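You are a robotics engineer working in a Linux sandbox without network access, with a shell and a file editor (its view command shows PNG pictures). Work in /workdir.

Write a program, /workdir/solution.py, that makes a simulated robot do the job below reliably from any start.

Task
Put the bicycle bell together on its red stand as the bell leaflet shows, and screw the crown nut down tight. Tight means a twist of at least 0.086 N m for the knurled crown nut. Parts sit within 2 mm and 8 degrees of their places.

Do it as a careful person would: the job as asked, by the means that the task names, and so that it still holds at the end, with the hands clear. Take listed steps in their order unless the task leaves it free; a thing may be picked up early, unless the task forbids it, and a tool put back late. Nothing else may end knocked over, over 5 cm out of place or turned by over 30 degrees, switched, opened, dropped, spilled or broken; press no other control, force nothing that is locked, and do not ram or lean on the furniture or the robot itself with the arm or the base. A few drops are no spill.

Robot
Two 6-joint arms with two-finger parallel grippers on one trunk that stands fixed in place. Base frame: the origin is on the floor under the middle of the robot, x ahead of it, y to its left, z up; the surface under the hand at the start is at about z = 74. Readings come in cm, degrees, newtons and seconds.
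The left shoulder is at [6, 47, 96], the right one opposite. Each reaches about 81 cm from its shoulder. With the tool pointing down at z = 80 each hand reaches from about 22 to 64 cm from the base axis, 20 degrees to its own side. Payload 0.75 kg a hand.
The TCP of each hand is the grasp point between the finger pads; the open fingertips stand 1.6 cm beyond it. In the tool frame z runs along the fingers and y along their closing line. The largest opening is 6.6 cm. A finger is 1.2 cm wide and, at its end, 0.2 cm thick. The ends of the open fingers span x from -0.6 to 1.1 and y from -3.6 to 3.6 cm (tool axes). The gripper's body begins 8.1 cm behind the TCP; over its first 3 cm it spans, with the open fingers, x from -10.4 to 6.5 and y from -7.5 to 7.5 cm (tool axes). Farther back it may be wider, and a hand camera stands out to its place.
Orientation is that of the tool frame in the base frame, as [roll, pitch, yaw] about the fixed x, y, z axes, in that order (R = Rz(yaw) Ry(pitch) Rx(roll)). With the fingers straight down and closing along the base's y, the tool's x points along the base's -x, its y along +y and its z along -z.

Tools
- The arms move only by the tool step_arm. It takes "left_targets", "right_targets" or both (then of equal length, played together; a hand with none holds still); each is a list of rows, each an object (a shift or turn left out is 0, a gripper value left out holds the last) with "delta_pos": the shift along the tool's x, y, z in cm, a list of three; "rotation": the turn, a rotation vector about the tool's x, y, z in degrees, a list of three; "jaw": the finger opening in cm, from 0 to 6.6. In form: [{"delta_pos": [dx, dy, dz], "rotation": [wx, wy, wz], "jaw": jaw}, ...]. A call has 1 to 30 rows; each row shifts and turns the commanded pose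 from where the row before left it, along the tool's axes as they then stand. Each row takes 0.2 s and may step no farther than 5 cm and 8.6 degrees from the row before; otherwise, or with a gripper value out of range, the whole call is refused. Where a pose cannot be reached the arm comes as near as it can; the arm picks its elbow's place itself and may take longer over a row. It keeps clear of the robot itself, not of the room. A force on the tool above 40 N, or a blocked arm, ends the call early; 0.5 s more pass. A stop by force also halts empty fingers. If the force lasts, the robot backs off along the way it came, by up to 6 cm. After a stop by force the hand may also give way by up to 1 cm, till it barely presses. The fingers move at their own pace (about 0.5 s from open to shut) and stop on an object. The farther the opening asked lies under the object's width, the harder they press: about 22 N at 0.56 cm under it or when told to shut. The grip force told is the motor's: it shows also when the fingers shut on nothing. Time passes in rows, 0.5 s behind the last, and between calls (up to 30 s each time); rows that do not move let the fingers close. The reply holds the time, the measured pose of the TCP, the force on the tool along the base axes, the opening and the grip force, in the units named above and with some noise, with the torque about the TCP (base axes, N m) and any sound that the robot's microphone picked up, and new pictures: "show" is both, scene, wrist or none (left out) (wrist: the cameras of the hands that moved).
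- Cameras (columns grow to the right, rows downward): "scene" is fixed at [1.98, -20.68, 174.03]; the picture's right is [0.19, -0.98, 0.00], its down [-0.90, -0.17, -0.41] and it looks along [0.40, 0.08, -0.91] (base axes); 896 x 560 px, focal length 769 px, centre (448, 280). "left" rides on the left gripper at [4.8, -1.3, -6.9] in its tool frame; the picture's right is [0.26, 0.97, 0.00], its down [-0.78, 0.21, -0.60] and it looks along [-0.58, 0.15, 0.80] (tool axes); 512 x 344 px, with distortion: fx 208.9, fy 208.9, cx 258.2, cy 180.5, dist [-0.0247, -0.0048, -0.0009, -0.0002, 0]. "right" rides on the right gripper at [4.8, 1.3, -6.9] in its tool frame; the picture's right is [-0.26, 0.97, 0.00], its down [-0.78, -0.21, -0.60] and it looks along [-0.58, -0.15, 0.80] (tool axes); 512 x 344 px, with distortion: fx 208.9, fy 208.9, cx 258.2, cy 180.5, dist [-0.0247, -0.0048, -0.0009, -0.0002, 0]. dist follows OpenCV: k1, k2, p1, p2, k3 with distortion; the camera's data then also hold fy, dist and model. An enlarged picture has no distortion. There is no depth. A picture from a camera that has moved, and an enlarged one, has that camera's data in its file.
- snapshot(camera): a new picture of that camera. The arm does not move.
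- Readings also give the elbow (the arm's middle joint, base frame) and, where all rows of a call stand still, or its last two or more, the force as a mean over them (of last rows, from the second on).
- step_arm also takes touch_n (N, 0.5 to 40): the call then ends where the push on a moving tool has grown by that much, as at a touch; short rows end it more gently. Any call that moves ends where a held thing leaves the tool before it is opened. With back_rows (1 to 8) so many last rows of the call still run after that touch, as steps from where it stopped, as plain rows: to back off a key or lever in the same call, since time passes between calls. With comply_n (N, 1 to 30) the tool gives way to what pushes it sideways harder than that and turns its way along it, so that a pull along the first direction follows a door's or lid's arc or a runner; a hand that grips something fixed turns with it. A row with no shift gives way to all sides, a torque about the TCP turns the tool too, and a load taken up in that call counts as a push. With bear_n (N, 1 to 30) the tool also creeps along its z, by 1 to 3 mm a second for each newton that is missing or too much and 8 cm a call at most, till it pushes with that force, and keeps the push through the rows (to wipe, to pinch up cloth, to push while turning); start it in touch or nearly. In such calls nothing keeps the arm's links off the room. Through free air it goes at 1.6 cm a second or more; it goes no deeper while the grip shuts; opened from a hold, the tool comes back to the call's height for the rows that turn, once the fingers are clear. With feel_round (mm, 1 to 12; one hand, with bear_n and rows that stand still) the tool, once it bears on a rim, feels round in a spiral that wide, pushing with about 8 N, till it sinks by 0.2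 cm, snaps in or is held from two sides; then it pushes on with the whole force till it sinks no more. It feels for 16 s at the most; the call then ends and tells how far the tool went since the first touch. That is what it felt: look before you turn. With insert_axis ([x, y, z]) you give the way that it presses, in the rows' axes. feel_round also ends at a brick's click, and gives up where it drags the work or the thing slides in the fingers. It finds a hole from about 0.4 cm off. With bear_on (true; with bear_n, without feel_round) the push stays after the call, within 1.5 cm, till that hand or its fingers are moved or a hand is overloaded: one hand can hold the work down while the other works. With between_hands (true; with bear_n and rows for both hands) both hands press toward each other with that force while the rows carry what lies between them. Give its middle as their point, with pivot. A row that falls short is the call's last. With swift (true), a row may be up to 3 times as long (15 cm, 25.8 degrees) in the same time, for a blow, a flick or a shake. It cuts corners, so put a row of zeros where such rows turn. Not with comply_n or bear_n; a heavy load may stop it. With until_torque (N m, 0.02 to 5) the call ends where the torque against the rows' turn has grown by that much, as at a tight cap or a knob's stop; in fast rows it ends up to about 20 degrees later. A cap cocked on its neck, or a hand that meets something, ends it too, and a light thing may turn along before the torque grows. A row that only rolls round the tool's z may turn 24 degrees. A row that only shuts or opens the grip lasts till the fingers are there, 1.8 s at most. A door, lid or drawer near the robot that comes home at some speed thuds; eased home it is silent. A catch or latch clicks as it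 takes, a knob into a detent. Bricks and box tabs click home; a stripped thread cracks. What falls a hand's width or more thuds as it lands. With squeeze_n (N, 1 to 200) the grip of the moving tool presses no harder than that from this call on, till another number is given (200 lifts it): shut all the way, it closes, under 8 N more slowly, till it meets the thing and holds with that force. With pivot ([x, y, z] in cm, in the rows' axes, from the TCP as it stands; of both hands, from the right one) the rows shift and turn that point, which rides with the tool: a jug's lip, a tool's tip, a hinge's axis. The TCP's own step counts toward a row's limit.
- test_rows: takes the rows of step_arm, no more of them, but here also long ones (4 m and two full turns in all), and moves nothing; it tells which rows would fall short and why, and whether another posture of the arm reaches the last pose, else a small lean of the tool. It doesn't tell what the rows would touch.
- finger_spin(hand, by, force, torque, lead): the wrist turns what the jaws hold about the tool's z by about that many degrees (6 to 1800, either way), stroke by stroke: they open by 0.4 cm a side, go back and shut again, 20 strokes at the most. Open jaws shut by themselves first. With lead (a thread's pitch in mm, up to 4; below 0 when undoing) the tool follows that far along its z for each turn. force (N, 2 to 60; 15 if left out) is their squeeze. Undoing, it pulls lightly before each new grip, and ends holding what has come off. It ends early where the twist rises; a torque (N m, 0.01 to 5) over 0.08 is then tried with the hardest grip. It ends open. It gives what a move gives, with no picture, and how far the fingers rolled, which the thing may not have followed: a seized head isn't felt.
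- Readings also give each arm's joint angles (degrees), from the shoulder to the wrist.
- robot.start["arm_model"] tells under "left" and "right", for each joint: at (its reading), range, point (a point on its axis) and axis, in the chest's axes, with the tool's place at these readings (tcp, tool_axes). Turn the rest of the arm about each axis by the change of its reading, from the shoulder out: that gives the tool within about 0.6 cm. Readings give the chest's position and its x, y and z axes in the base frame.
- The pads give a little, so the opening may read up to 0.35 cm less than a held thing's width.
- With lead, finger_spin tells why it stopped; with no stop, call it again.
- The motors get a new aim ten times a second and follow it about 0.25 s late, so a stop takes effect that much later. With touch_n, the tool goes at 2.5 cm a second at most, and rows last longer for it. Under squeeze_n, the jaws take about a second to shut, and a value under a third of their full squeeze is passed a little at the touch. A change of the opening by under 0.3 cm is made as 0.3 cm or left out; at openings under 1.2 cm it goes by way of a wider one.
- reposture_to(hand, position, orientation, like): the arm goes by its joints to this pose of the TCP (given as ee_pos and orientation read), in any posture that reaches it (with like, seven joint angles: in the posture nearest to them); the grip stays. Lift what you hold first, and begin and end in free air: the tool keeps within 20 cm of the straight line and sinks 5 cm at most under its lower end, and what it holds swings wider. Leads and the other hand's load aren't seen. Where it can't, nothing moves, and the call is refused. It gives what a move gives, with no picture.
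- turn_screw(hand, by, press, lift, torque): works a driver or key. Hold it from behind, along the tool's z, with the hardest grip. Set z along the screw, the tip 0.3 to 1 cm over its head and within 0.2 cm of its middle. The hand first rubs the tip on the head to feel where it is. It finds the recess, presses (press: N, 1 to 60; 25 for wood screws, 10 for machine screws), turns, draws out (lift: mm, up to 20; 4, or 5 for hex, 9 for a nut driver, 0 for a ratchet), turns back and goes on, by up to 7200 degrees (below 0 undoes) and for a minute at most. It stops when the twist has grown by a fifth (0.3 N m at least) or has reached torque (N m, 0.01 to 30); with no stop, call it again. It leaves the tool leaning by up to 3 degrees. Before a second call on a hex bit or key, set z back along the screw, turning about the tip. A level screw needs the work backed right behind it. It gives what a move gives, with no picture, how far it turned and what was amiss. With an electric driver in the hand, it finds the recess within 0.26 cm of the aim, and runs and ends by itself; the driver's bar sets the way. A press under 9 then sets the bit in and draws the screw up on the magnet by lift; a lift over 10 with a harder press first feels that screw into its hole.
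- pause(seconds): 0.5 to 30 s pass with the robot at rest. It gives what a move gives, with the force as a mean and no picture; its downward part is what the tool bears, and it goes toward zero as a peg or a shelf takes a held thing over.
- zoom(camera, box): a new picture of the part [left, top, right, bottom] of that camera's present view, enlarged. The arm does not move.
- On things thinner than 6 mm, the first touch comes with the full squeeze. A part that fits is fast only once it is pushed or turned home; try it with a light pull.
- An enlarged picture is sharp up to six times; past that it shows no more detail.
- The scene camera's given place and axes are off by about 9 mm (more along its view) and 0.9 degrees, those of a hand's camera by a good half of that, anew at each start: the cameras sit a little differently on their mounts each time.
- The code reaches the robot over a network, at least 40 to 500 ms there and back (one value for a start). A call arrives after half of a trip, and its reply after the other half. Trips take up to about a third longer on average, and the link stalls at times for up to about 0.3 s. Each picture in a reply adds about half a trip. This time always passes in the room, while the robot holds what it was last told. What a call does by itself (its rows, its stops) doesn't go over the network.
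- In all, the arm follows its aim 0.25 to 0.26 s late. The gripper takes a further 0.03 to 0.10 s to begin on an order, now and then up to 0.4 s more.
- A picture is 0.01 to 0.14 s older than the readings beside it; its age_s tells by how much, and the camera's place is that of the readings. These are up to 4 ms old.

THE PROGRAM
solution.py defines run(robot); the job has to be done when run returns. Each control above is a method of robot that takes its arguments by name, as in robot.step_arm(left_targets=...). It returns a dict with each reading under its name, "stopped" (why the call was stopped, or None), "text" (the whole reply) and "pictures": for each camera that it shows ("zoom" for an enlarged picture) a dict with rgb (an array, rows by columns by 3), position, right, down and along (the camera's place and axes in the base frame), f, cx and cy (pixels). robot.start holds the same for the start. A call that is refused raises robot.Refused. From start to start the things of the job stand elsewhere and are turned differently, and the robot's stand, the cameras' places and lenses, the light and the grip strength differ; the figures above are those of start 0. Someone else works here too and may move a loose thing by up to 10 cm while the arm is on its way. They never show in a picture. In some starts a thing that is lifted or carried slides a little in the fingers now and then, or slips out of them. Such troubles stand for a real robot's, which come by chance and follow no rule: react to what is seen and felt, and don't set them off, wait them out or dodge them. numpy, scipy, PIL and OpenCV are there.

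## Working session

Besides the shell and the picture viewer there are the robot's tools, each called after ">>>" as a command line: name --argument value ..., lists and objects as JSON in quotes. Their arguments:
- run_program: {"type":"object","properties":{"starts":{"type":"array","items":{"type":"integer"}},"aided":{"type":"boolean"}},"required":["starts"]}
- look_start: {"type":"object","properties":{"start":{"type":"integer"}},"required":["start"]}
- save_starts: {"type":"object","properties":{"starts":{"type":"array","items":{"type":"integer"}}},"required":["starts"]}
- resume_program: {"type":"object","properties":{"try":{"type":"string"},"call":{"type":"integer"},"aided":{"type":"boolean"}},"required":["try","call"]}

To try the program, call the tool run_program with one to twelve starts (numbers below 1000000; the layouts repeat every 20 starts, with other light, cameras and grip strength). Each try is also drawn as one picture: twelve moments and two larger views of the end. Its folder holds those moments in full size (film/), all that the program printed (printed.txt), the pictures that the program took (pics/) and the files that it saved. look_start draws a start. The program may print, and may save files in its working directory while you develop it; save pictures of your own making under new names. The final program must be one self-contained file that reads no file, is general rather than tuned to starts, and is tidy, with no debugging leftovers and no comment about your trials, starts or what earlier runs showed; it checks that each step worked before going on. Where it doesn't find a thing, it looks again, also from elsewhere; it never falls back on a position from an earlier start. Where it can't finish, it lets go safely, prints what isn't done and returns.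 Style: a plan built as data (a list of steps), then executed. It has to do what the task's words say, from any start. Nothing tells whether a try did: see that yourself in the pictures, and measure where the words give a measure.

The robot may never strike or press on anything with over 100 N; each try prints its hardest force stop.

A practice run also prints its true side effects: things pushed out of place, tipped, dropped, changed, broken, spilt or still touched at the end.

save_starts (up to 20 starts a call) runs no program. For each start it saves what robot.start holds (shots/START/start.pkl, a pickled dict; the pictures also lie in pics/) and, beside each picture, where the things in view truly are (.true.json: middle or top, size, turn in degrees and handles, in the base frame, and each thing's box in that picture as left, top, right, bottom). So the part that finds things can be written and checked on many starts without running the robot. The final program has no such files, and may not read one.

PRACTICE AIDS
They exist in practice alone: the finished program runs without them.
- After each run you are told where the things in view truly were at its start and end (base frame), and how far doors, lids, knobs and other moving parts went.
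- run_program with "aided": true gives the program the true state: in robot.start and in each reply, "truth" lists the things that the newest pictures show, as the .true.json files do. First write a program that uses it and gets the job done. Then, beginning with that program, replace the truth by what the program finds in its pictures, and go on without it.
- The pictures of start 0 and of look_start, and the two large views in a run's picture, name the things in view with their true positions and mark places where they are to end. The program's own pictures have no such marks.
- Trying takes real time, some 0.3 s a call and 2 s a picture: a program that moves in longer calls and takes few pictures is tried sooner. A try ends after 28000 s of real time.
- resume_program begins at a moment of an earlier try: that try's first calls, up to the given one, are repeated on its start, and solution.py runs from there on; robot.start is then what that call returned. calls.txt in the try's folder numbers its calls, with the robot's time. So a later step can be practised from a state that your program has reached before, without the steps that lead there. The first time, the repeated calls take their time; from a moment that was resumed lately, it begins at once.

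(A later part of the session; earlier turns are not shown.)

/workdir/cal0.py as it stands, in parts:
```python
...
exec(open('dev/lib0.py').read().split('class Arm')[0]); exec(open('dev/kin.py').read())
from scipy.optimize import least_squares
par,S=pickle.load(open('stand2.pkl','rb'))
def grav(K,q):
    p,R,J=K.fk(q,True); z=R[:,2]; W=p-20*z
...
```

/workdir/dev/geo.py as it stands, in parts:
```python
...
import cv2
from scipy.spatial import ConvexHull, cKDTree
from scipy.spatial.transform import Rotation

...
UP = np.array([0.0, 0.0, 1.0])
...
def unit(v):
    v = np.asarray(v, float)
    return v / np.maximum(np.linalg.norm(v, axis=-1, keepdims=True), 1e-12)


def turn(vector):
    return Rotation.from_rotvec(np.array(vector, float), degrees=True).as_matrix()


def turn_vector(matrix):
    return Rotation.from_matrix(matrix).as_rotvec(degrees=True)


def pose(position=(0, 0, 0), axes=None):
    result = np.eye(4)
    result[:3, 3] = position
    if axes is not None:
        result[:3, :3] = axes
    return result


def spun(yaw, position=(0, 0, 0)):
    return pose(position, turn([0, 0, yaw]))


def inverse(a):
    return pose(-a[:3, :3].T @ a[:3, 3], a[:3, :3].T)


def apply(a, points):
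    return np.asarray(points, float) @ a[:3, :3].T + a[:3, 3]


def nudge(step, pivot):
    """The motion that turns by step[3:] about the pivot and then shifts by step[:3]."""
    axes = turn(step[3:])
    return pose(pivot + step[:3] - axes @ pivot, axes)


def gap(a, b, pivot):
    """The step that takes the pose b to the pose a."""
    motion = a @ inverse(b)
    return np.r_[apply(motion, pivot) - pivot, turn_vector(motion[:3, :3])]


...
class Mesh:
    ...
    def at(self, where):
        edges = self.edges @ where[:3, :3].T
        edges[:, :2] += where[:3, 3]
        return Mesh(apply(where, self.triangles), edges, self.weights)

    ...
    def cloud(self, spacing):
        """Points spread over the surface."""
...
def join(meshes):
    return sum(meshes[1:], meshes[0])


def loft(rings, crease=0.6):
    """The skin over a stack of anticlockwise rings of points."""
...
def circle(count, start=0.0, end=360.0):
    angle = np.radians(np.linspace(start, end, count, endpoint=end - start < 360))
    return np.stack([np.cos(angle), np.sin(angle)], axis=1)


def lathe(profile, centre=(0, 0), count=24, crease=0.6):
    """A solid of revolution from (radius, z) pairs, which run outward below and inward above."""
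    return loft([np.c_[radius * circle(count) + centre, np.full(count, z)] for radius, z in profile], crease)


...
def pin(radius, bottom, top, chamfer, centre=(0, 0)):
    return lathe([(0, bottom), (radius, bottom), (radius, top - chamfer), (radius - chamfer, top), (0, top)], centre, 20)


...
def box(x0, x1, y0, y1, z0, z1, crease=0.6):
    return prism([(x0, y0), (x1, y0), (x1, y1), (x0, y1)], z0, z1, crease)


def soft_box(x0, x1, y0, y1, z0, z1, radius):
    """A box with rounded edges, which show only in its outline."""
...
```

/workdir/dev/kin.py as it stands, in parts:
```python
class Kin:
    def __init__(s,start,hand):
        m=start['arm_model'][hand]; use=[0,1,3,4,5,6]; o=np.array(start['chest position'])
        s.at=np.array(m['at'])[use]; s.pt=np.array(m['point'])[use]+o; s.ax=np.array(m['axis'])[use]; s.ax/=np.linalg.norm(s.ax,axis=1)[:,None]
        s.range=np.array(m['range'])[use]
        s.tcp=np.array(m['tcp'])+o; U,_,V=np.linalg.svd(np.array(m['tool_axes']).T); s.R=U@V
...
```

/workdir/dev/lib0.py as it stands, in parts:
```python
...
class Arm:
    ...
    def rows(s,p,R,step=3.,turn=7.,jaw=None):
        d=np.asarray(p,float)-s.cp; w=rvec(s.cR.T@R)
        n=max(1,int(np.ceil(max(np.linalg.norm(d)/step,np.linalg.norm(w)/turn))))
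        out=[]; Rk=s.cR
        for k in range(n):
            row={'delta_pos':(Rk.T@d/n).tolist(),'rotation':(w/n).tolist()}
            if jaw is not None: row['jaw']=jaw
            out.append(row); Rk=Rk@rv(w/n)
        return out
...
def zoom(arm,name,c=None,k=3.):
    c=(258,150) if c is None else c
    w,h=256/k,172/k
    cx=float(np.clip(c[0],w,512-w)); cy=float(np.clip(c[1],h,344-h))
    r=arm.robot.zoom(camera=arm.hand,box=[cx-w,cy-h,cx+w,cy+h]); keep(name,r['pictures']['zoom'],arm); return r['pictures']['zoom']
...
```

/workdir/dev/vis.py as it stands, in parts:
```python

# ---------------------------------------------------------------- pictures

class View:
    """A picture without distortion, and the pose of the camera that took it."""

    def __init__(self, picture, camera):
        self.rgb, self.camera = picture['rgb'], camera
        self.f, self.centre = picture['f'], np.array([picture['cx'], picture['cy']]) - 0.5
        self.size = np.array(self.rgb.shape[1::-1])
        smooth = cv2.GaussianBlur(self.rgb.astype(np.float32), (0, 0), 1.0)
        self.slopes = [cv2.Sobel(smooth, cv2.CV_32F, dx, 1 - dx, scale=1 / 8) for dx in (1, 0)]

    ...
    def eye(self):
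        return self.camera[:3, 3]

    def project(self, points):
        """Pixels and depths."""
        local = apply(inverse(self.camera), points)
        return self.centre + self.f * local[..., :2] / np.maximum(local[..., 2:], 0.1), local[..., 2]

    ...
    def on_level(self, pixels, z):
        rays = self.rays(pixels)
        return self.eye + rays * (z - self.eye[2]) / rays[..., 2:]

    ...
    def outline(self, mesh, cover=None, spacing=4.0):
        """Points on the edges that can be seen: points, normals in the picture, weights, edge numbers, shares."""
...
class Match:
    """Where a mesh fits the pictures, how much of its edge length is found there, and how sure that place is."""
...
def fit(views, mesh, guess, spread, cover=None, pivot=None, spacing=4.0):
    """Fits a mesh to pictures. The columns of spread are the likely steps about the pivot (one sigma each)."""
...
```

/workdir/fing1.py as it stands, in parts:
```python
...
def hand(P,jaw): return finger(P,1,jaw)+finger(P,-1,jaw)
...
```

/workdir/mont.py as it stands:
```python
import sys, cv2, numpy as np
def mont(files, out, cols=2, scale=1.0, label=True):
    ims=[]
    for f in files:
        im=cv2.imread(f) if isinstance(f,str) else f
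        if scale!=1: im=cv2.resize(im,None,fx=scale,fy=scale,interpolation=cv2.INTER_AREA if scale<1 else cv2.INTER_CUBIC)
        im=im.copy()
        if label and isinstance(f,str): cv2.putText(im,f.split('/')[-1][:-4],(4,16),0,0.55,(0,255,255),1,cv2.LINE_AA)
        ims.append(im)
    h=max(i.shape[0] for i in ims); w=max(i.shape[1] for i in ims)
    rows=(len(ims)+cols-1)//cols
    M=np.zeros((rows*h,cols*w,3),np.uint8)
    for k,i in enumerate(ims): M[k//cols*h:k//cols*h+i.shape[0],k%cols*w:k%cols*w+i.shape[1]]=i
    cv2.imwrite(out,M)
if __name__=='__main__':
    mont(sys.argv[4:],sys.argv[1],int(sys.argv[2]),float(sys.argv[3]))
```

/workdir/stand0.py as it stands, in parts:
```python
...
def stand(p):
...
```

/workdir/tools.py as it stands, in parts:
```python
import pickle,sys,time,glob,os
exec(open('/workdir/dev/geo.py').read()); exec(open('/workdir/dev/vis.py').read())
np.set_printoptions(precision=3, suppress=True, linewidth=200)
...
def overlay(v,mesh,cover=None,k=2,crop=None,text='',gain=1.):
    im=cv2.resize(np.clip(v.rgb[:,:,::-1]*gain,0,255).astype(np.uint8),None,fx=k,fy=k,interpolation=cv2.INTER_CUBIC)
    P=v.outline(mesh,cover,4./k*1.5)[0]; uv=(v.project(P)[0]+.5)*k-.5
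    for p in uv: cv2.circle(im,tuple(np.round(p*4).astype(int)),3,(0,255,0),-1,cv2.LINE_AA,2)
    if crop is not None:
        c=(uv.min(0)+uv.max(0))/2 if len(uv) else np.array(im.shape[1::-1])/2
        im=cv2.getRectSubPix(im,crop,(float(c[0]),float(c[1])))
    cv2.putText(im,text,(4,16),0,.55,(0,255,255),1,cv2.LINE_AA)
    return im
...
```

View /workdir/pics/a.png

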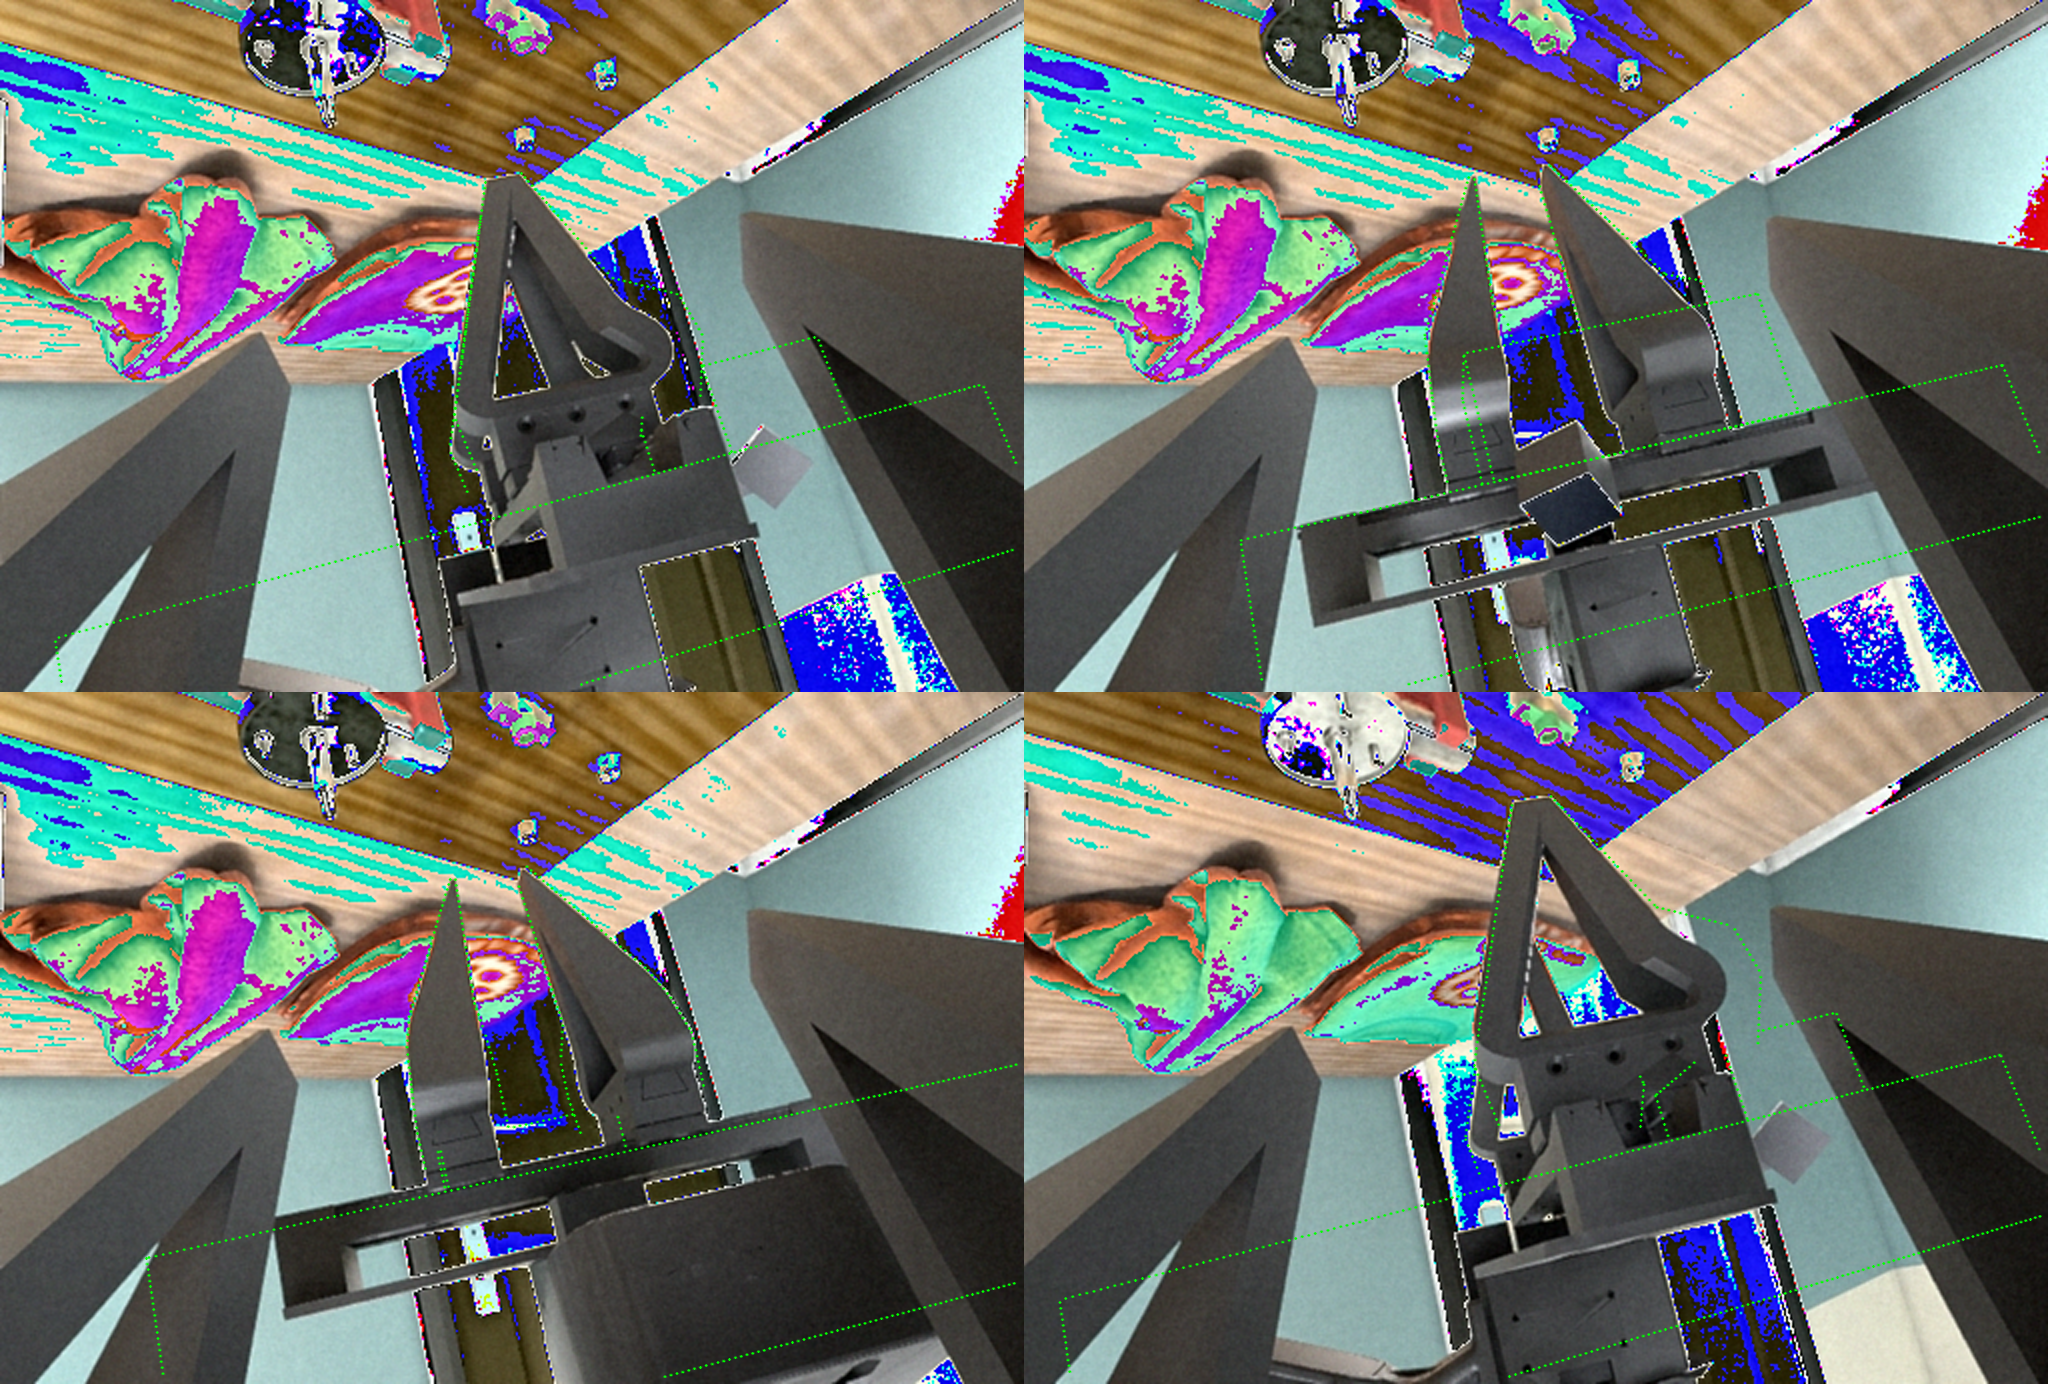

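```bash
cd /workdir; sed -i 's/v.rgb\[:,:,::-1\]\*gain/v.rgb[:,:,::-1]*float(gain)/' tools.py; python3 - <<'E'
import re
s=open('dev/geo.py').read()
s=s.replace("from scipy.spatial import ConvexHull, cKDTree\n","from scipy.optimize import least_squares\nfrom scipy.spatial import ConvexHull, cKDTree\n")
s=s.replace('''def pose(position=(0, 0, 0), axes=None):
    result = np.eye(4)
    result[:3, 3] = position
    if axes is not None:
        result[:3, :3] = axes
    return result


def spun(yaw, position=(0, 0, 0)):
    return pose(position, turn([0, 0, yaw]))


def inverse(a):
    return pose(-a[:3, :3].T @ a[:3, 3], a[:3, :3].T)


def apply(a, points):
    return np.asarray(points, float) @ a[:3, :3].T + a[:3, 3]
''','''def pose(position=(0, 0, 0), axes=np.eye(3)):
    result = np.zeros(np.broadcast_shapes(np.shape(position)[:-1], np.shape(axes)[:-2]) + (4, 4))
    result[..., :3, :3], result[..., :3, 3], result[..., 3, 3] = axes, position, 1
    return result


def about(axis, angle):
    """The pose, or the poses, turned about the x (0), y (1) or z (2) axis."""
    i, j = (axis + 1) % 3, (axis + 2) % 3
    result = pose(np.zeros(np.shape(angle) + (3,)))
    result[..., i, i] = result[..., j, j] = np.cos(np.radians(angle))
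    result[..., j, i] = np.sin(np.radians(angle))
    result[..., i, j] = -result[..., j, i]
    return result


def spun(yaw, position=(0, 0, 0)):
    return pose(position) @ about(2, yaw)


def inverse(a):
    return np.linalg.inv(a)


def apply(a, points):
    """Points moved by a pose; a stack of poses gives a stack of results."""
    points = np.asarray(points, float)
    shift = a[..., :3, 3] if a.ndim == 2 or points.ndim == 1 else a[..., None, :3, 3]
    return points @ np.swapaxes(a[..., :3, :3], -1, -2) + shift
''')
open('dev/geo.py','w').write(s)
E
cat > dev/arm.py <<'E'


# ---------------------------------------------------------------- the gripper

# The hand's frame has the tool's axes and lies midway between the fingertips.
TIPS = pose((0.36, 0, 1.6))
WIDEST = 6.6
# A finger's sections: distance behind the tip, then its back, front, inner and outer face.
FINGER = np.array([(0.0, -0.5, 0.5, -0.01, 0.16), (3.0, -1.63, 1.05, 0.31, 1.55), (4.5, -2.2, 1.33, 0.47, 2.24),
                   (5.6, -2.6, 2.45, 0.4, 2.5), (7.0, -3.0, 2.7, 0.2, 2.6), (9.7, -3.0, 2.7, 0.2, 2.6)])
# The body and the camera: back, front, half width, and distance behind the tips.
BODY = ((-10.8, 6.2, 7.5, 9.7), (3.0, 6.4, 2.8, 7.6))


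def finger_sections(jaw, side):
    return np.array([[(x, side * (jaw / 2 + y), -behind) for x, y in
                      ((back, inner), (front, inner), (front, outer), (back, outer))[::side]]
                     for behind, back, front, inner, outer in FINGER[::-1]])


def fingers(jaw, sections=len(FINGER)):
    stacks = [finger_sections(jaw, side)[-sections:] for side in (1, -1)]
    return join([loft([*stack, np.tile(stack[-1].mean(0), (4, 1))], 0) for stack in stacks])


def gripper_corners(jaw):
    body = [(x, y, -behind) for back, front, half, behind in BODY for x in (back, front) for y in (-half, half)]
    return np.r_[finger_sections(jaw, 1)[-2:].reshape(-1, 3), finger_sections(jaw, -1)[-2:].reshape(-1, 3), body]


def gripper_distance(points, narrow, wide):
    """How far points of the hand's frame lie from the gripper while its jaws move between two openings."""
    x, y, z = points[..., 0], np.abs(points[..., 1]), points[..., 2]
    back, front, inner, outer = (np.interp(-z, FINGER[:, 0], column) for column in FINGER.T[1:])
    distance = np.maximum.reduce([z, 0.93 * (back - x), x - front, narrow / 2 + inner - y, 0.9 * (y - wide / 2 - outer)])
    for back, front, half, behind in BODY:
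        distance = np.minimum(distance, np.maximum.reduce([z + behind, back - x, x - front, y - half]) - 0.3)
    return distance


# ---------------------------------------------------------------- the arms

class Setback(Exception):
    """A step did not go as planned."""


class Chain:
    """An arm as its motors read it. Tool poses are given from the shoulder, along the chest's axes."""

    LOW, HIGH = np.array([-150, -60, 27, -100, 14, -167]), np.array([150, 66, 160, 100, 120, 167])

    def __init__(self, start, hand):
        model = start['arm_model'][hand]
        shoulder, elbow, wrist = np.array(model['point'])[[1, 3, 5]]
        self.upper, self.fore, self.last = np.linalg.norm([elbow - shoulder, wrist - elbow, model['tcp'] - wrist], axis=1)
        self.bend = np.degrees(np.arccos(unit(elbow - shoulder)[2])) - model['at'][1]
        self.root = pose(start['chest position'] + shoulder)

    def forward(self, q):
        waist, shoulder, elbow, roll, pitch, spin = np.moveaxis(q, -1, 0)
        return (about(2, waist) @ about(1, shoulder + self.bend) @ pose(UP * self.upper) @ about(1, elbow - self.bend)
                @ pose(UP * self.fore) @ about(2, roll) @ about(1, pitch) @ about(2, spin) @ pose(UP * self.last))

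    def backward(self, tool):
        x, y, z = np.moveaxis(tool[..., :3, 3] - self.last * tool[..., :3, 2], -1, 0)
        span, waist, lean = np.sqrt(x * x + y * y + z * z), np.arctan2(y, x), np.arctan2(np.hypot(x, y), z)
        rise, fall = (np.arccos(np.clip((a * a + span * span - b * b) / (2 * a * span), -1, 1))
                      for a, b in ((self.upper, self.fore), (self.fore, self.upper)))
        w = np.swapaxes(about(2, np.degrees(waist)) @ about(1, np.degrees(lean + fall)), -1, -2) @ tool
        angles = [waist, lean - rise, rise + fall, np.arctan2(w[..., 1, 2], w[..., 0, 2]),
                  np.arccos(np.clip(w[..., 2, 2], -1, 1)), np.arctan2(w[..., 2, 1], -w[..., 2, 0])]
        return np.degrees(np.stack(angles, axis=-1)) + [0, -self.bend, self.bend, 0, 0, 0]

    def allows(self, q):
        return np.all((q > self.LOW) & (q < self.HIGH), axis=-1)


class Arm:
    """One arm, seen in the world frame: the stand's, with its origin on the board under the bell.

    The joints' offsets and the places of shoulder and camera are learnt from pictures of the stand."""

    # A joint creeps with the time constant LAG while its aim lies within PLAY of it, and slides beyond that.
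    PLAY, LAG = np.array([0.15, 0.8, 0.3, 0.28, 0.28, 0.28]), 15.0
    DOUBT = np.array([2, 0.5, 0.5, 4, 2.5, 2.5, 0.5, 0.5, 0.6, 0.7, 0.7, 0.7, 4, 4, 1, 0.3, 0.3, 1])

    def __init__(self, robot, hand):
        self.robot, self.hand, self.side = robot, hand, 1 if hand == 'left' else -1
        self.chain = Chain(robot.start, hand)
        self.read(robot.start)
        self.aim, self.sag = self.q.copy(), np.array([0, 0.55, -0.3, 0, 0.2, 0])
        self.lens = robot.start['pictures'][hand]
        self.given_mount = inverse(self.chain.root @ self.chain.forward(self.q)) @ camera_pose(self.lens)
        self.palm = inverse(self.given_mount) @ TIPS
        self.given_root, self.sightings = None, []
        self.errors, self.covariance = np.zeros(18), np.diag(self.DOUBT ** 2)

    def read(self, reply):
        axes = Rotation.from_euler('xyz', reply[f'{self.hand}_orientation'], degrees=True).as_matrix()
        self.q = self.chain.backward(inverse(self.chain.root) @ pose(reply[f'{self.hand}_ee_pos'], axes))
        self.jaw, self.time, self.reply = reply[f'{self.hand}_width'], reply['t'], reply

    # Calibration

    def links(self, errors):
        """The shoulder in the world and the camera on the tool."""
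        return (nudge(errors[12:], self.given_root[:3, 3]) @ self.given_root,
                nudge(errors[6:12], self.given_mount[:3, 3]) @ self.given_mount)

    def camera_at(self, q, errors=None):
        errors = self.errors if errors is None else errors
        root, mount = self.links(errors)
        return root @ self.chain.forward(q + errors[:6]) @ mount

    def hand_at(self, q):
        return self.camera_at(q) @ self.palm

    def joints_for(self, hand):
        root, mount = self.links(self.errors)
        return self.chain.backward(inverse(root) @ hand @ inverse(mount @ self.palm)) - self.errors[:6]

    def reaches(self, hand):
        return self.chain.allows(self.joints_for(hand))

    @property
    def pose(self):
        return self.hand_at(self.q)

    def doubt(self, q, pivot):
        """The covariance of a thing's pose, as this camera would see it."""
        here = self.camera_at(q)
        rates = np.transpose([gap(self.camera_at(q, self.errors + 0.01 * e), here, pivot) / 0.01 for e in np.eye(18)])
        return rates @ self.covariance @ rates.T + WOBBLE

    def learn(self, view, match, pivot):
        """Takes in where a picture shows the stand."""
        weight = np.linalg.cholesky(inverse(inverse(match.information + 1e-3 * np.eye(6)) + WOBBLE)).T
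        self.sightings.append((view.q, inverse(match.pose) @ view.camera, weight))
        joints = np.array([q for q, _, _ in self.sightings])

        def misfit(errors):
            return np.concatenate([errors / self.DOUBT] + [weight @ gap(seen, camera, pivot) for (_, seen, weight), camera
                                                           in zip(self.sightings, self.camera_at(joints, errors))])

        result = least_squares(misfit, self.errors, loss='soft_l1', f_scale=3, max_nfev=12, diff_step=None)
        self.errors, self.covariance = result.x, inverse(result.jac.T @ result.jac + np.diag(0.01 / self.DOUBT ** 2))
        note('learn', self.hand, match.score, gap(self.sightings[-1][1], view.camera, pivot), gap(self.sightings[-1][1], self.camera_at(view.q), pivot))  #D

    # Pictures

    def picture(self, point, span):
        """An enlarged picture that shows about this many cm around the point, from top to bottom."""
        local = apply(inverse(self.camera_at(self.q)), point)
        size = np.array(self.lens['rgb'].shape[1::-1]) / 2
        half = size * np.clip(self.lens['f'] * span / local[2] / (2 * size[1]), 1 / 6, 1)
        middle = np.clip([self.lens['cx'], self.lens['cy']] + self.lens['f'] * local[:2] / local[2], half, 2 * size - half)
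        picture = self.robot.zoom(camera=self.hand, box=np.r_[middle - half, middle + half].tolist())['pictures']['zoom']
        view = View(picture, self.camera_at(self.q))
        view.q, view.hand = self.q, self.pose
        view.fingers = fingers(self.jaw).at(view.hand)
        record(self, view)  #D
        return view

    # Motion

    def send(self, aims, jaw=None, **options):
        poses = self.chain.forward(np.array([self.aim, *aims]))
        rows = [{'delta_pos': step[:3, 3].tolist(), 'rotation': turn_vector(step[:3, :3]).tolist()}
                for step in inverse(poses[:-1]) @ poses[1:]]
        if jaw is not None:
            rows[0]['jaw'] = float(np.clip(jaw, 0, WIDEST))
        for first in range(0, len(rows), 30):
            self.read(self.robot.step_arm(**{f'{self.hand}_targets': rows[first:first + 30]}, **options))
            self.aim = aims[:first + 30][-1]
            trace(self)  #D
            if self.reply['stopped']:
                self.aim = self.q.copy()
                raise Setback(self.reply['stopped'])

    def follow(self, path, speed=1.0, **options):
        """Moves through the joint angles of a path, starting and ending gently."""
        path = np.array([self.aim + self.sag, *path])
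        tips = (self.chain.forward(path) @ TIPS)[:, :3, 3]
        steps = np.maximum(np.linalg.norm(np.diff(tips, axis=0), axis=1) / 3.0, np.linalg.norm(np.diff(path, axis=0), axis=1) / 6.0)
        length = np.r_[0, np.cumsum(steps + 1e-9)]
        count = int(length[-1] / speed + 3.5)
        pace = np.minimum(np.minimum(np.arange(count) + 0.5, np.arange(count)[::-1] * 0.8 + 0.3), 3)
        marks = length[-1] * np.cumsum(pace) / pace.sum()
        self.send(np.transpose([np.interp(marks, length, column) for column in path.T]) - self.sag, **options)

    def rest(self, rows=1, **options):
        self.send([self.aim] * rows, **options)

    def creep(self, target, point=(0, 0, 0)):
        """One short step towards the hand's target pose, which above all is to hold for one point of the hand."""
        place = apply(self.pose, point)
        error = gap(target, self.pose, place)
        rates = np.transpose([gap(moved, self.pose, place) / 0.01 for moved in self.hand_at(self.q + 0.01 * np.eye(6))])
        weight = np.array([100, 100, 100, 3, 3, 3])
        step = np.linalg.lstsq(np.r_[rates * weight[:, None], np.diag(1 / self.PLAY)], np.r_[error * weight, np.zeros(6)],
                               rcond=None)[0]
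        push = np.clip(6 * step, -self.PLAY, self.PLAY)
        self.send([self.q + step + push - self.sag])

    def settle(self, target, tolerance, point=(0, 0, 0)):
        for _ in range(25):
            error = gap(target, self.pose, apply(self.pose, point))
            if np.linalg.norm(error[:3]) < tolerance and np.linalg.norm(error[3:]) < 0.8:
                break
            self.creep(target, point)
        self.send([self.q - self.sag])
E
python3 - <<'E'
s=open('/workdir/dev/vis.py').read()
s=s.replace('''class View:
''','''# How much a picture's pose strays from the arm's readings, as a covariance of steps.
WOBBLE = np.diag([0.03, 0.03, 0.03, 0.1, 0.1, 0.1]) ** 2


def camera_pose(picture):
    left, _, right = np.linalg.svd(np.transpose([picture['right'], picture['down'], picture['along']]))
    return pose(picture['position'], left @ right)


class View:
''')
open('/workdir/dev/vis.py','w').write(s)
E
python3 -c "
import pickle; print({k:round(v,3) for k,v in pickle.load(open('/workdir/stand2.pkl','rb'))[0].items()})"
```

```text
{'x0': np.float64(-4.503), 'x1': np.float64(4.491), 'yw': np.float64(6.492), 'h': np.float64(1.976), 'br': np.float64(0.273), 'bl': np.float64(6.393), 'rb': np.float64(1.061), 'zb': np.float64(4.333), 'sy0': np.float64(4.207), 'sy1': np.float64(5.785), 'sx0': 0.7, 'sx1': np.float64(1.487), 'sz': np.float64(5.185), 'sr': np.float64(0.254), 'z0': np.float64(5.923), 'zp': np.float64(6.212), 'zr': np.float64(6.512), 'R': np.float64(2.701), 'Ri': np.float64(2.55), 'g0': np.float64(-0.938), 'g1': np.float64(1.759), 'cr': np.float64(0.529), 'cz': np.float64(6.49), 'pr': np.float64(0.382), 'pz': np.float64(8.755), 'pc': np.float64(0.05), 'tr': np.float64(0.245), 'tz': np.float64(9.7), 'tc': np.float64(0.105), 'Lr': np.float64(0.202), 'Lz':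 np.float64(7.082), 'Lc': np.float64(0.081), 'Lx': np.float64(-1.701), 'Ly': np.float64(-0.8), 'Gr': np.float64(0.203), 'Gz': np.float64(7.078), 'Gc': np.float64(0.082), 'Gx': np.float64(-0.103), 'Gy': np.float64(1.497), 'Sr': np.float64(0.151), 'Sz': np.float64(7.073), 'Sc': np.float64(0.071), 'Sx': np.float64(0.901), 'Sy': np.float64(-1.601), 'Kr': np.float64(0.348), 'Kz': np.float64(6.452), 'b0': np.float64(0.213)}
```

```bash
cd /workdir; cat > dev/kit.py <<'E'


# ---------------------------------------------------------------- the kit

BOARD, TABLE = (-14.0, 12.0, -26.0, 26.0), -0.9
BELL = np.array([0.0, 0.0, 7.0])
PLATE = 6.21
LEVER_PIN, GEAR_PIN, SPRING_PIN = (-1.7, -0.8), (-0.1, 1.5), (0.9, -1.6)

FOOT = soft_box(-4.5, 4.5, -6.5, 6.5, 0.0, 1.98, 0.27)
CRADLE = join([soft_box(x, x + 0.79, y, y + 1.58, 1.7, 5.19, 0.25) for x in (-1.49, 0.7) for y in (-5.79, 4.21)])
HANDLEBAR = lathe([(0, -6.39), (1.06, -6.39), (1.06, 6.39), (0, 6.39)], count=32).at(pose((0, 0, 4.33)) @ about(0, 90))
BASE = join([lathe([(0, 5.92), (2.7, 5.92), (2.7, PLATE), (0, PLATE)], count=48),
             loft([[(*(2.55 * a), PLATE), (*(2.55 * a), 6.51), (*(2.7 * a), 6.51), (*(2.7 * a), PLATE)]
                   for a in circle(40, -94, 176)]),
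             pin(0.53, PLATE, 6.49, 0), pin(0.38, 6.49, 8.75, 0.05), pin(0.245, 8.75, 9.7, 0.105),
             pin(0.2, PLATE, 7.08, 0.08, LEVER_PIN), pin(0.2, PLATE, 7.08, 0.08, GEAR_PIN),
             pin(0.35, PLATE, 6.45, 0, SPRING_PIN), pin(0.15, 6.45, 7.07, 0.07, SPRING_PIN)])
STAND = FOOT + CRADLE + HANDLEBAR + BASE
SURROUNDINGS = join([box(0, 0.5, -50, -5, 0, 33).at(pose((16.2, 0, TABLE)) @ about(1, 36)), box(16, 30, -5, 45, 4.5, 5)])
E
cat > dev/room.py <<'E'


# ---------------------------------------------------------------- keeping clear

DOWN = about(1, 180)
ATTITUDES = np.array([about(2, yaw) @ about(1, pitch) @ about(0, roll) @ DOWN for yaw in range(0, 360, 15)
                      for pitch in range(-45, 46, 9) for roll in range(-30, 31, 10)])


def floor(points, margin=0.1):
    x, y = points[..., 0], points[..., 1]
    on_board = (x > BOARD[0] - margin) & (x < BOARD[1] + margin) & (y > BOARD[2] - margin) & (y < BOARD[3] + margin)
    return np.where(on_board, 0.0, TABLE)


def between(start, end, count):
    """Poses on the straight way from one pose to another, without the first."""
    step = gap(end, start, start[:3, 3])
    return np.array([nudge(step * k / count, start[:3, 3]) @ start for k in range(1, count + 1)])


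class Room:
    """What the hands have to keep clear of, as named clouds of points."""

    def __init__(self):
        self.clouds = {'base': BASE.cloud(0.14), 'stand': (FOOT + CRADLE + HANDLEBAR).cloud(0.5),
                       'surroundings': SURROUNDINGS.cloud(2.0)}

    def points(self, skip=()):
        return np.concatenate([cloud for name, cloud in self.clouds.items() if name not in skip])

    def clearance(self, hands, narrow, wide, skip=()):
        """For each pose of the hand, how near the gripper comes to anything."""
        corners = apply(hands, gripper_corners(wide))
        points = self.points(skip)
        points = points[np.linalg.norm(points - hands[:, :3, 3].mean(0), axis=1) < 22 + np.ptp(hands[:, :3, 3], axis=0).max()]
        nearest = np.min(corners[..., 2] - floor(corners, 0.3), axis=1)
        return np.minimum(nearest, gripper_distance(apply(inverse(hands), points), narrow, wide).min(1, initial=9))

    def load_clearance(self, hands, load, skip=()):
        """For each pose of the hand, how near the points that it carries come to anything."""
        points = apply(hands, load)
        distance = cKDTree(self.points(skip)).query(points, distance_upper_bound=3)[0]
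        return np.minimum(distance, points[..., 2] - floor(points)).min(1)

    def route(self, arm, goal, jaw, load=None):
        """Joint angles that lead to the goal, rising as little as keeps the hand and its load clear."""
        start, best = arm.pose, (-np.inf, None)
        for rise in (0, 2, 4, 7, 11, 16):
            ends = []
            for end in (start, goal):
                height = min(rise, max(20 - end[2, 3], 0))
                inward = unit((arm.shoulder - end[:3, 3]) * (1, 1, 0)) * max(height - 4, 0) * 0.4
                ends.append(arm.joints_for(between(end, pose(UP * height + inward) @ end, 4)))
            count = int(np.abs(ends[1][-1] - ends[0][-1]).max() / 4) + 6
            path = np.r_[ends[0], np.linspace(ends[0][-1], ends[1][-1], count), ends[1][::-1], arm.joints_for(goal)[None]]
            hands = arm.hand_at(path)
            room = self.clearance(hands, min(jaw, arm.jaw), max(jaw, arm.jaw))
            if load is not None:
                room = np.minimum(room, self.load_clearance(hands, load))
            away = np.minimum(*(np.linalg.norm(hands[:, :3, 3] - end[:3, 3], axis=1) + least
                                for end, least in ((start, min(room[0], 0.4) - 0.2), (goal, min(room[-1], 0.4) - 0.2))))
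            spare = np.min(room - np.minimum(away * np.where(away > 0, 0.4, 1), 2.0)) - 3 * np.any(path[:, 2] < 16)
            if spare > best[0]:
                best = spare, path
            if spare >= 0:
                break
        return best[1]

    def go(self, arm, goal, jaw=None, load=None):
        arm.follow(self.route(arm, goal, arm.jaw if jaw is None else jaw, load), jaw=jaw)
        arm.halt()

    def vantage(self, arm, point, distance, cost):
        """The cheapest free pose from which the camera sees the point between the open fingers."""
        eye = inverse(arm.palm)[:3, 3]
        hands = pose(point) @ ATTITUDES @ pose(-eye - distance * unit((0.6, 0, 0.9) - eye))
        joints = arm.joints_for(hands)
        allowed = arm.chain.allows(joints)
        hands, joints = hands[allowed], joints[allowed]
        order = np.argsort(cost(unit(apply(hands, eye) - point), joints))
        for first in range(0, len(order), 20):
            batch = hands[order[first:first + 20]]
            free = batch[self.clearance(batch, WIDEST, WIDEST) > 1.5]
            if len(free):
                return free[0]
        return None

    def park(self, arm):
        self.go(arm, arm.hand_at(np.array([-15.0 * arm.side, -15, 110, 0, 85, 0])), WIDEST)
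E
cat > dev/cal.py <<'E'


# ---------------------------------------------------------------- calibration

# Views of the stand: its distance from the camera, and the wrist's three angles.
STAND_VIEWS = ((24, 0, 70, 0), (18, 0, 50, -50), (17, 25, 75, -110), (19, 0, 75, -160), (16, -25, 60, -60), (17, 0, 40, 20),
               (18, 25, 65, 70), (16, -15, 70, 150), (30, 0, 100, 90))


def red_patches(view):
    """The places where the stand may be, by the red patches of a picture, the likeliest first."""
    red, green, blue = cv2.GaussianBlur(view.rgb, (0, 0), 1.5).astype(float).transpose(2, 0, 1) + 4
    mask = (red > 1.55 * green) & (red - green > 3.5 * (green - blue)) & (red > 35)
    mask = cv2.morphologyEx(mask.astype(np.uint8), cv2.MORPH_CLOSE, np.ones((11, 11), np.uint8))
    found = []
    for contour in cv2.findContours(mask, cv2.RETR_EXTERNAL, cv2.CHAIN_APPROX_SIMPLE)[0]:
        flat = view.on_level(contour[:, 0], 1.7)[:, :2].astype(np.float32)
        middle, size, _ = cv2.minAreaRect(flat)
        found.append((np.linalg.norm(np.sort(size) - (10, 14)), np.array([*middle, 0])))
    return [place for misfit, place in sorted(found, key=lambda item: item[0])[:3] if misfit < 9]


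def best_fit(view, mesh, guess, covariance, enough, tries, **options):
    best, spread = Match(guess), np.linalg.cholesky(covariance)
    for _ in range(tries):
        match = fit([view], mesh, guess, spread, **options)
        if match.score > 0.2 and np.trace(covariance[:3, :3]) > 0.1:
            match = fit([view], mesh, match.pose, np.array([0.1, 0.1, 0.1, 0.7, 0.7, 0.7]), **options)
        best = max(best, match, key=lambda m: m.score)
        if best.score > enough:
            break
    return best


def find_stand(arm, room):
    """Looks down at the table till the stand is recognised, and ties the arm to it."""
    for waist, shoulder, elbow, pitch in ((-45, 20, 62, 105), (-35, 15, 70, 105), (-55, 25, 55, 105), (-45, 5, 80, 85)):
        arm.follow([np.array([waist * arm.side, shoulder, elbow, 0, pitch, 0])], jaw=WIDEST)
        arm.halt()
        wide = arm.picture(apply(arm.camera_at(arm.q), (0, 0, 30)), 60)
        for place in red_patches(wide):
            view = arm.picture(place + 4 * UP, 24)
            match = best_fit(view, STAND, pose(place), np.diag([0.6, 0.6, 1, 3, 3, 3]) ** 2, 0.45, 8, cover=view.fingers,
                             pivot=place + 4 * UP)
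            note('stand?', place, match.score)  #D
            if match.score > 0.38:
                arm.learn(view, match, BELL)
                return
    raise Setback('the red stand was not found')


def see_stand(arm, cover=None, span=13, tries=6):
    view = arm.picture(BELL - 2.5 * UP, span)
    cover = view.fingers if cover is None else view.fingers + cover
    return view, best_fit(view, STAND, pose(), arm.doubt(arm.q, BELL), 0.45, tries, cover=cover, pivot=BELL)


def calibrate(arm, room):
    find_stand(arm, room)
    for distance, roll, pitch, spin in STAND_VIEWS:
        wish = np.array([roll * arm.side, pitch, spin * arm.side])
        goal = room.vantage(arm, BELL - 2 * UP, distance, lambda _, q: np.linalg.norm((q[:, 3:] - wish) * (1, 1, 0.5), axis=1))
        if goal is not None:
            room.go(arm, goal)
            view, match = see_stand(arm)
            show(view, STAND.at(match.pose), 'stand %.2f' % match.score)  #D
            if match.score > 0.38:
                arm.learn(view, match, BELL)
    if len(arm.sightings) < 6:
        raise Setback('the stand was not seen well enough')


def find_fingertips(arm, room):
    """Measures where the fingers are from the camera, with the bare board behind them."""
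    for y in (17, 10, 22):
        room.go(arm, room.vantage(arm, np.array([-3.0, y * arm.side, 0]), 17, lambda sight, q: np.abs(q[:, 5]) / 200 - sight[:, 2]))
        seen = []
        for jaw in (2.0, WIDEST):
            arm.grip(jaw)
            view = arm.picture(apply(arm.pose, (-0.6, 0, -0.8)), 6.5 if jaw > 3 else 4)
            seen.append((view, arm.jaw))
        step, covariance = np.zeros(6), np.diag([0.4, 0.4, 0.5, 0.6, 0.6, 0.6]) ** 2
        scores = []
        for view, jaw in seen[::-1] + seen:
            view.camera = inverse(arm.palm)
            belief = Belief(nudge(step, np.zeros(3)), covariance)
            match = best_fit(view, fingers(jaw, 2), belief.pose, covariance + 1e-5 * np.eye(6), 0.8, 6)
            scores.append(match.score)
            belief.take(match, 1e-5 * np.eye(6))
            step, covariance = gap(belief.pose, pose(), np.zeros(3)), belief.covariance
            show(view, fingers(jaw, 2).at(belief.pose), 'fingers %.2f' % match.score)  #D
        note('fingers', step, scores)  #D
        if min(scores[2:]) > 0.65:
            arm.palm = arm.palm @ belief.pose
            return
    raise Setback('the fingertips were not seen well enough')
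E
cat >> dev/vis.py <<'E'


class Belief:
    """A pose and the covariance of steps about its origin."""

    def __init__(self, where, covariance):
        self.pose, self.covariance = where, np.diag(covariance) ** 2 if np.ndim(covariance) == 1 else covariance

    def take(self, match, wobble):
        """Takes in a match that was fitted from this belief, widened by the wobble."""
        origin, wide = self.pose[:3, 3], self.covariance + wobble
        gain = self.covariance @ inverse(wide)
        narrow = inverse(inverse(wide) + match.information)
        self.pose = nudge(gain @ gap(match.pose, self.pose, origin), origin) @ self.pose
        self.covariance = self.covariance - gain @ (wide - narrow) @ gain.T
E
python3 - <<'E'
s=open('/workdir/dev/arm.py').read()
s=s.replace("""        self.given_root, self.sightings = None, []
""","""        self.given_root, self.sightings = pose(-WORKPLACE) @ self.chain.root, []
""").replace("""class Setback(""","""# The middle of the area that both hands reach, at the height of a board on the table, in the base frame.
WORKPLACE = np.array([44.0, 0.0, 74.9])


class Setback(""").replace("0.7, 0.7, 0.7, 4, 4, 1,","0.7, 0.7, 0.7, 10, 10, 1,")
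s=s.replace("""    @property
    def pose(self):""","""    @property
    def shoulder(self):
        return self.links(self.errors)[0][:3, 3]

    @property
    def pose(self):""").replace("""    def rest(self, rows=1, **options):
        self.send([self.aim] * rows, **options)
""","""    def halt(self):
        \"\"\"Aims at where the joints are, so that they creep no further.\"\"\"
        self.send([self.q - self.sag])

    def grip(self, jaw, **options):
        self.send([self.aim] * 3, jaw, **options)
""").replace("""            self.creep(target, point)
        self.send([self.q - self.sag])""","""            self.creep(target, point)
        self.halt()""").replace(", diff_step=None","")
open('/workdir/dev/arm.py','w').write(s)
E
cat > dev/dbg.py <<'E'
import pickle, time  #D
np.set_printoptions(precision=3, suppress=True, linewidth=220)  #D
_LOG = {'n': 0, 't': 0.0, 'cpu': time.process_time()}  #D
def note(*a):  #D
    with open('log.txt', 'a') as f: print('[%d %d]' % (_LOG['t'], time.process_time() - _LOG['cpu']), *['%.3f' % x if isinstance(x, float) else np.round(x, 3) if isinstance(x, (list, np.ndarray)) and len(x) and not isinstance(x[0], (str, tuple)) else x for x in a], file=f)  #D
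def record(arm, view):  #D
    _LOG['n'] += 1; view.n = _LOG['n']  #D
    with open('views.pkl', 'ab') as f: pickle.dump(dict(n=view.n, png=cv2.imencode('.png', view.rgb)[1], f=view.f, cx=view.centre[0] + .5, cy=view.centre[1] + .5, camera=view.camera, q=view.q, hand=view.hand, jaw=arm.jaw, arm=arm.hand, t=arm.time, tag=_LOG.get('tag', '')), f)  #D
def trace(arm):  #D
    _LOG['t'] = arm.time  #D
    with open('trace.pkl', 'ab') as f: pickle.dump((arm.hand, arm.time, np.array(arm.aim), arm.q, arm.jaw, arm.reply[arm.hand + '_contact_force'], arm.reply[arm.hand + '_grip_force'], _LOG.get('tag', ''), arm.reply[arm.hand + '_moment']), f)  #D
def show(view, meshes, text='', cover=None):  #D
    im = cv2.resize(view.rgb[:, :, ::-1], None, fx=1.5, fy=1.5, interpolation=cv2.INTER_CUBIC)  #D
    for mesh, col in zip(meshes if isinstance(meshes, list) else [meshes], ((0, 255, 0), (0, 0, 255), (255, 255, 0), (255, 0, 255))):  #D
        for p in (view.project(view.outline(mesh, cover, 5.)[0])[0] + .5) * 1.5 - .5: cv2.circle(im, tuple(np.round(p * 4).astype(int)), 3, col, -1, cv2.LINE_AA, 2)  #D
    cv2.putText(im, '%d t%d %s' % (view.n, _LOG['t'], text), (4, 40), 0, .7, (0, 255, 255), 2, cv2.LINE_AA)  #D
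    _LOG['s'] = _LOG.get('s', 0) + 1; cv2.imwrite('s%03d.jpg' % _LOG['s'], im)  #D
E
cat > dev/e11.py <<'E'
def run(robot):
    room=Room(); arms=[Arm(robot,h) for h in ('left','right')]
    for a in arms: room.park(a)
    T={}
    for t in robot.step_arm(left_targets=[{}],show='scene')['truth']+robot.start['truth']: T.setdefault(t['name'],np.array(t['centre']))
    S=T['bell stand']*(1,1,0)+(0,0,74.9)
    names={'thumb lever':'lever','return spring':'spring','white gear':'gear','brass pinion':'pinion','green rotor':'rotor','striker ring':'ring','chrome dome':'dome','knurled crown nut':'nut'}
    for a in arms:
        _LOG['tag']='cal'; calibrate(a,room); note(a.errors); find_fingertips(a,room)
        for i in range(4):
            goal=room.vantage(a,BELL,14,lambda s,q:np.abs(q[:,5]-a.side*(-150,-120,-40,-150)[i])/100+np.abs(q[:,3])/50-s[:,2]); room.go(a,goal)
            _LOG['tag']='settle'; t=a.time; a.settle(goal,.015); note('settle',a.time-t,gap(goal,a.pose,goal[:3,3]))
            for k in range(14):
                g=pose((0,0,min(a.pose[2,3]-goal[2,3]-.05,0)))@goal; a.creep(g); note('   down',gap(a.pose,goal,goal[:3,3]))
            _LOG['tag']='cal'; a.halt()
        for nm,short in names.items():
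            if nm not in T: continue
            P=T[nm]-S
            if (P[1]+S[1]>0)!=(a.hand=='left'): continue
            _LOG['tag']=short
            for az,el in ((0,90),(180,50),(90,50),(0,55),(-90,50),(-135*a.side,30)):
                d=np.array([*(circle(1,az,az+360)[0]*np.cos(np.radians(el))),np.sin(np.radians(el))])
                g=room.vantage(a,P,14,lambda s,q:np.degrees(np.arccos(np.clip(s@d,-1,1)))+np.abs(q-a.q).max(1)/20)
                if g is None: continue
                room.go(a,g); a.picture(P,{'lever':7,'dome':7.5}.get(short,3))
        _LOG['tag']='survey'
        for x,y in ((-8,20),(-8,8),(5,20),(5,8),(-8,32),(5,32)):
            P=np.array([x,y*a.side,0.]); g=room.vantage(a,P,26,lambda s,q:-s[:,2]+np.abs(q-a.q).max(1)/2000)
            if g is not None: room.go(a,g); a.picture(P,20)
        room.park(a)
    pickle.dump((T,S),open('truth.pkl','wb'))
E
cat > build.sh <<'E'
#!/bin/bash
# usage: build.sh module...   (geo vis dbg are always first)
cd /workdir/dev; cat geo.py vis.py dbg.py $(for m in "$@"; do echo $m.py; done) > ../solution.py; python3 -m py_compile ../solution.py
E
chmod +x build.sh; ./build.sh arm kit room cal e11
cat > fake.py <<'E'
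# a picture-less stand-in for the robot, for catching plain errors
import pickle,numpy as np,os
os.makedirs('/tmp/w',exist_ok=True); os.chdir('/tmp/w')
exec(open('/workdir/solution.py').read())
st=pickle.load(open('/workdir/shots/1/start.pkl','rb'))
class R: start=st
a=Arm(R,'left'); b=Arm(R,'right'); print(a.q,st['left_joint angles'],b.q,st['right_joint angles'],a.chain.upper,a.chain.fore,a.chain.last,a.chain.bend,a.palm,a.pose)
room=Room(); print({k:len(v) for k,v in room.clouds.items()})
import time
for arm in (a,b):
  for distance, roll, pitch, spin in STAND_VIEWS:
    t=time.time(); wish = np.array([roll * arm.side, pitch, spin * arm.side])
    goal = room.vantage(arm, BELL - 2 * UP, distance, lambda _, q: np.linalg.norm((q[:, 3:] - wish) * (1, 1, 0.5), axis=1))
    p=room.route(arm,goal,6.6); print(arm.joints_for(goal),goal[:3,3],len(p),arm.hand_at(p)[:,2,3].max(),time.time()-t); arm.q=p[-1]
for q in ((-45, 20, 62,0, 105,0),[-15.0, -15, 110, 0, 85, 0]): print(a.hand_at(np.array(q))[:3,3],a.camera_at(np.array(q))[:3,2:].T)
E
OMP_NUM_THREADS=1 python3 fake.py
```

```text
[-40.528   7.715  88.298  -0.021  84.627 -40.524] [40.6, 7.7, 0.0, 88.3, 0.0, 84.7, 40.5] [54.041 26.969 63.134 -0.008 90.758 53.938] [54.0, 27.0, 0.0, 63.1, 0.1, 90.8, 53.9] 30.588870525078235 30.00034333136873 19.971364500203784 11.225910850753962 [[ 0.255  0.967 -0.001  0.138]
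 [-0.775  0.204 -0.597 -1.485]
 [-0.578  0.153  0.802  9.554]
 [ 0.     0.     0.     1.   ]] [[-1.     0.    -0.009 -8.334]
 [-0.     1.     0.007 21.301]
 [ 0.009  0.007 -1.    25.333]
 [ 0.     0.     0.     1.   ]]
{'base': 3758, 'stand': 1888, 'surroundings': 862}
[-51.293  32.317  65.696  -1.418  73.094   9.014] [-4.746  4.749 17.738] 27 25.333241465263455 0.023395061492919922
[-54.517  32.873  78.102   4.544  48.878 -40.311] [-4.353  1.618 12.022] 27 17.73835643170469 0.015964746475219727
[ -64.958   48.892   54.031   29.16    70.901 -100.77 ] [-4.459 -2.113 10.549] 30 12.022427942683919 0.017791032791137695
[ -53.898   48.816   43.337    6.305   75.958 -160.58 ] [-0.159 -1.229 14.332] 29 14.332134657907245 0.017908573150634766
[-42.047  42.809  63.957 -25.852  61.076 -65.006] [-0.326  1.478 11.253] 38 14.332134657907245 0.02632617950439453
[-52.452  32.814  80.38    3.452  46.494  19.032] [-3.017  3.227 10.968] 36 11.25330298720058 0.01775074005126953
[-62.228  42.326  62.321  29.26   68.103  80.803] [-2.517  1.276 12.932] 30 12.93201536710191 0.017261743545532227
[-41.892  49.072  51.306 -18.792  71.249 157.887] [ 2.174  2.325 10.591] 33 14.932015367101908 0.02988886833190918
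[-39.641  44.497  34.183  -9.001  99.683  78.715] [ 2.597  9.483 22.864] 34 22.864393921119028 0.017334938049316406
[51.362 32.353 65.876  1.409 72.876 -8.948] [-4.794 -4.732 17.606] 30 23.52332187987332 0.013506412506103516
[54.544 33.072 77.949 -4.56  48.835 40.349] [-4.332 -1.568 11.919] 27 17.605553794886873 0.014876842498779297
[ 64.91   49.084  53.832 -29.155  70.885 100.724] [-4.395  2.119 10.456] 30 11.919222423521218 0.01547384262084961
[ 53.873  49.025  43.135  -6.3    75.948 160.556] [-0.108  1.238 14.224] 29 14.224236220850674 0.019313335418701172
[42.101 42.992 63.792 25.847 61.038 65.049] [-0.32  -1.424 11.158] 38 14.224236220850717 0.021622419357299805
[ 52.482  32.987  80.278  -3.471  46.425 -18.987] [-3.006 -3.19  10.862] 36 11.157563407423314 0.016191959381103516
[ 62.181  42.415  62.346 -29.278  67.981 -80.785] [-2.472 -1.305 12.829] 30 12.828640107546013 0.017148494720458984
[  41.933   49.174   51.306   18.797   71.14  -157.88 ] [ 2.159 -2.303 10.484] 33 14.828640107545988 0.029936790466308594
[ 39.634  44.042  35.309   8.984  99.021 -78.828] [ 2.547 -9.553 22.712] 34 22.711516125768327 0.01825714111328125
[-7.901 16.881 30.076] [[  0.444  -0.228  -0.866]
 [-11.118  18.271  39.089]]
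[-11.435  39.869  27.446] [[  0.597  -0.002  -0.802]
 [-15.952  39.743  35.995]]
```

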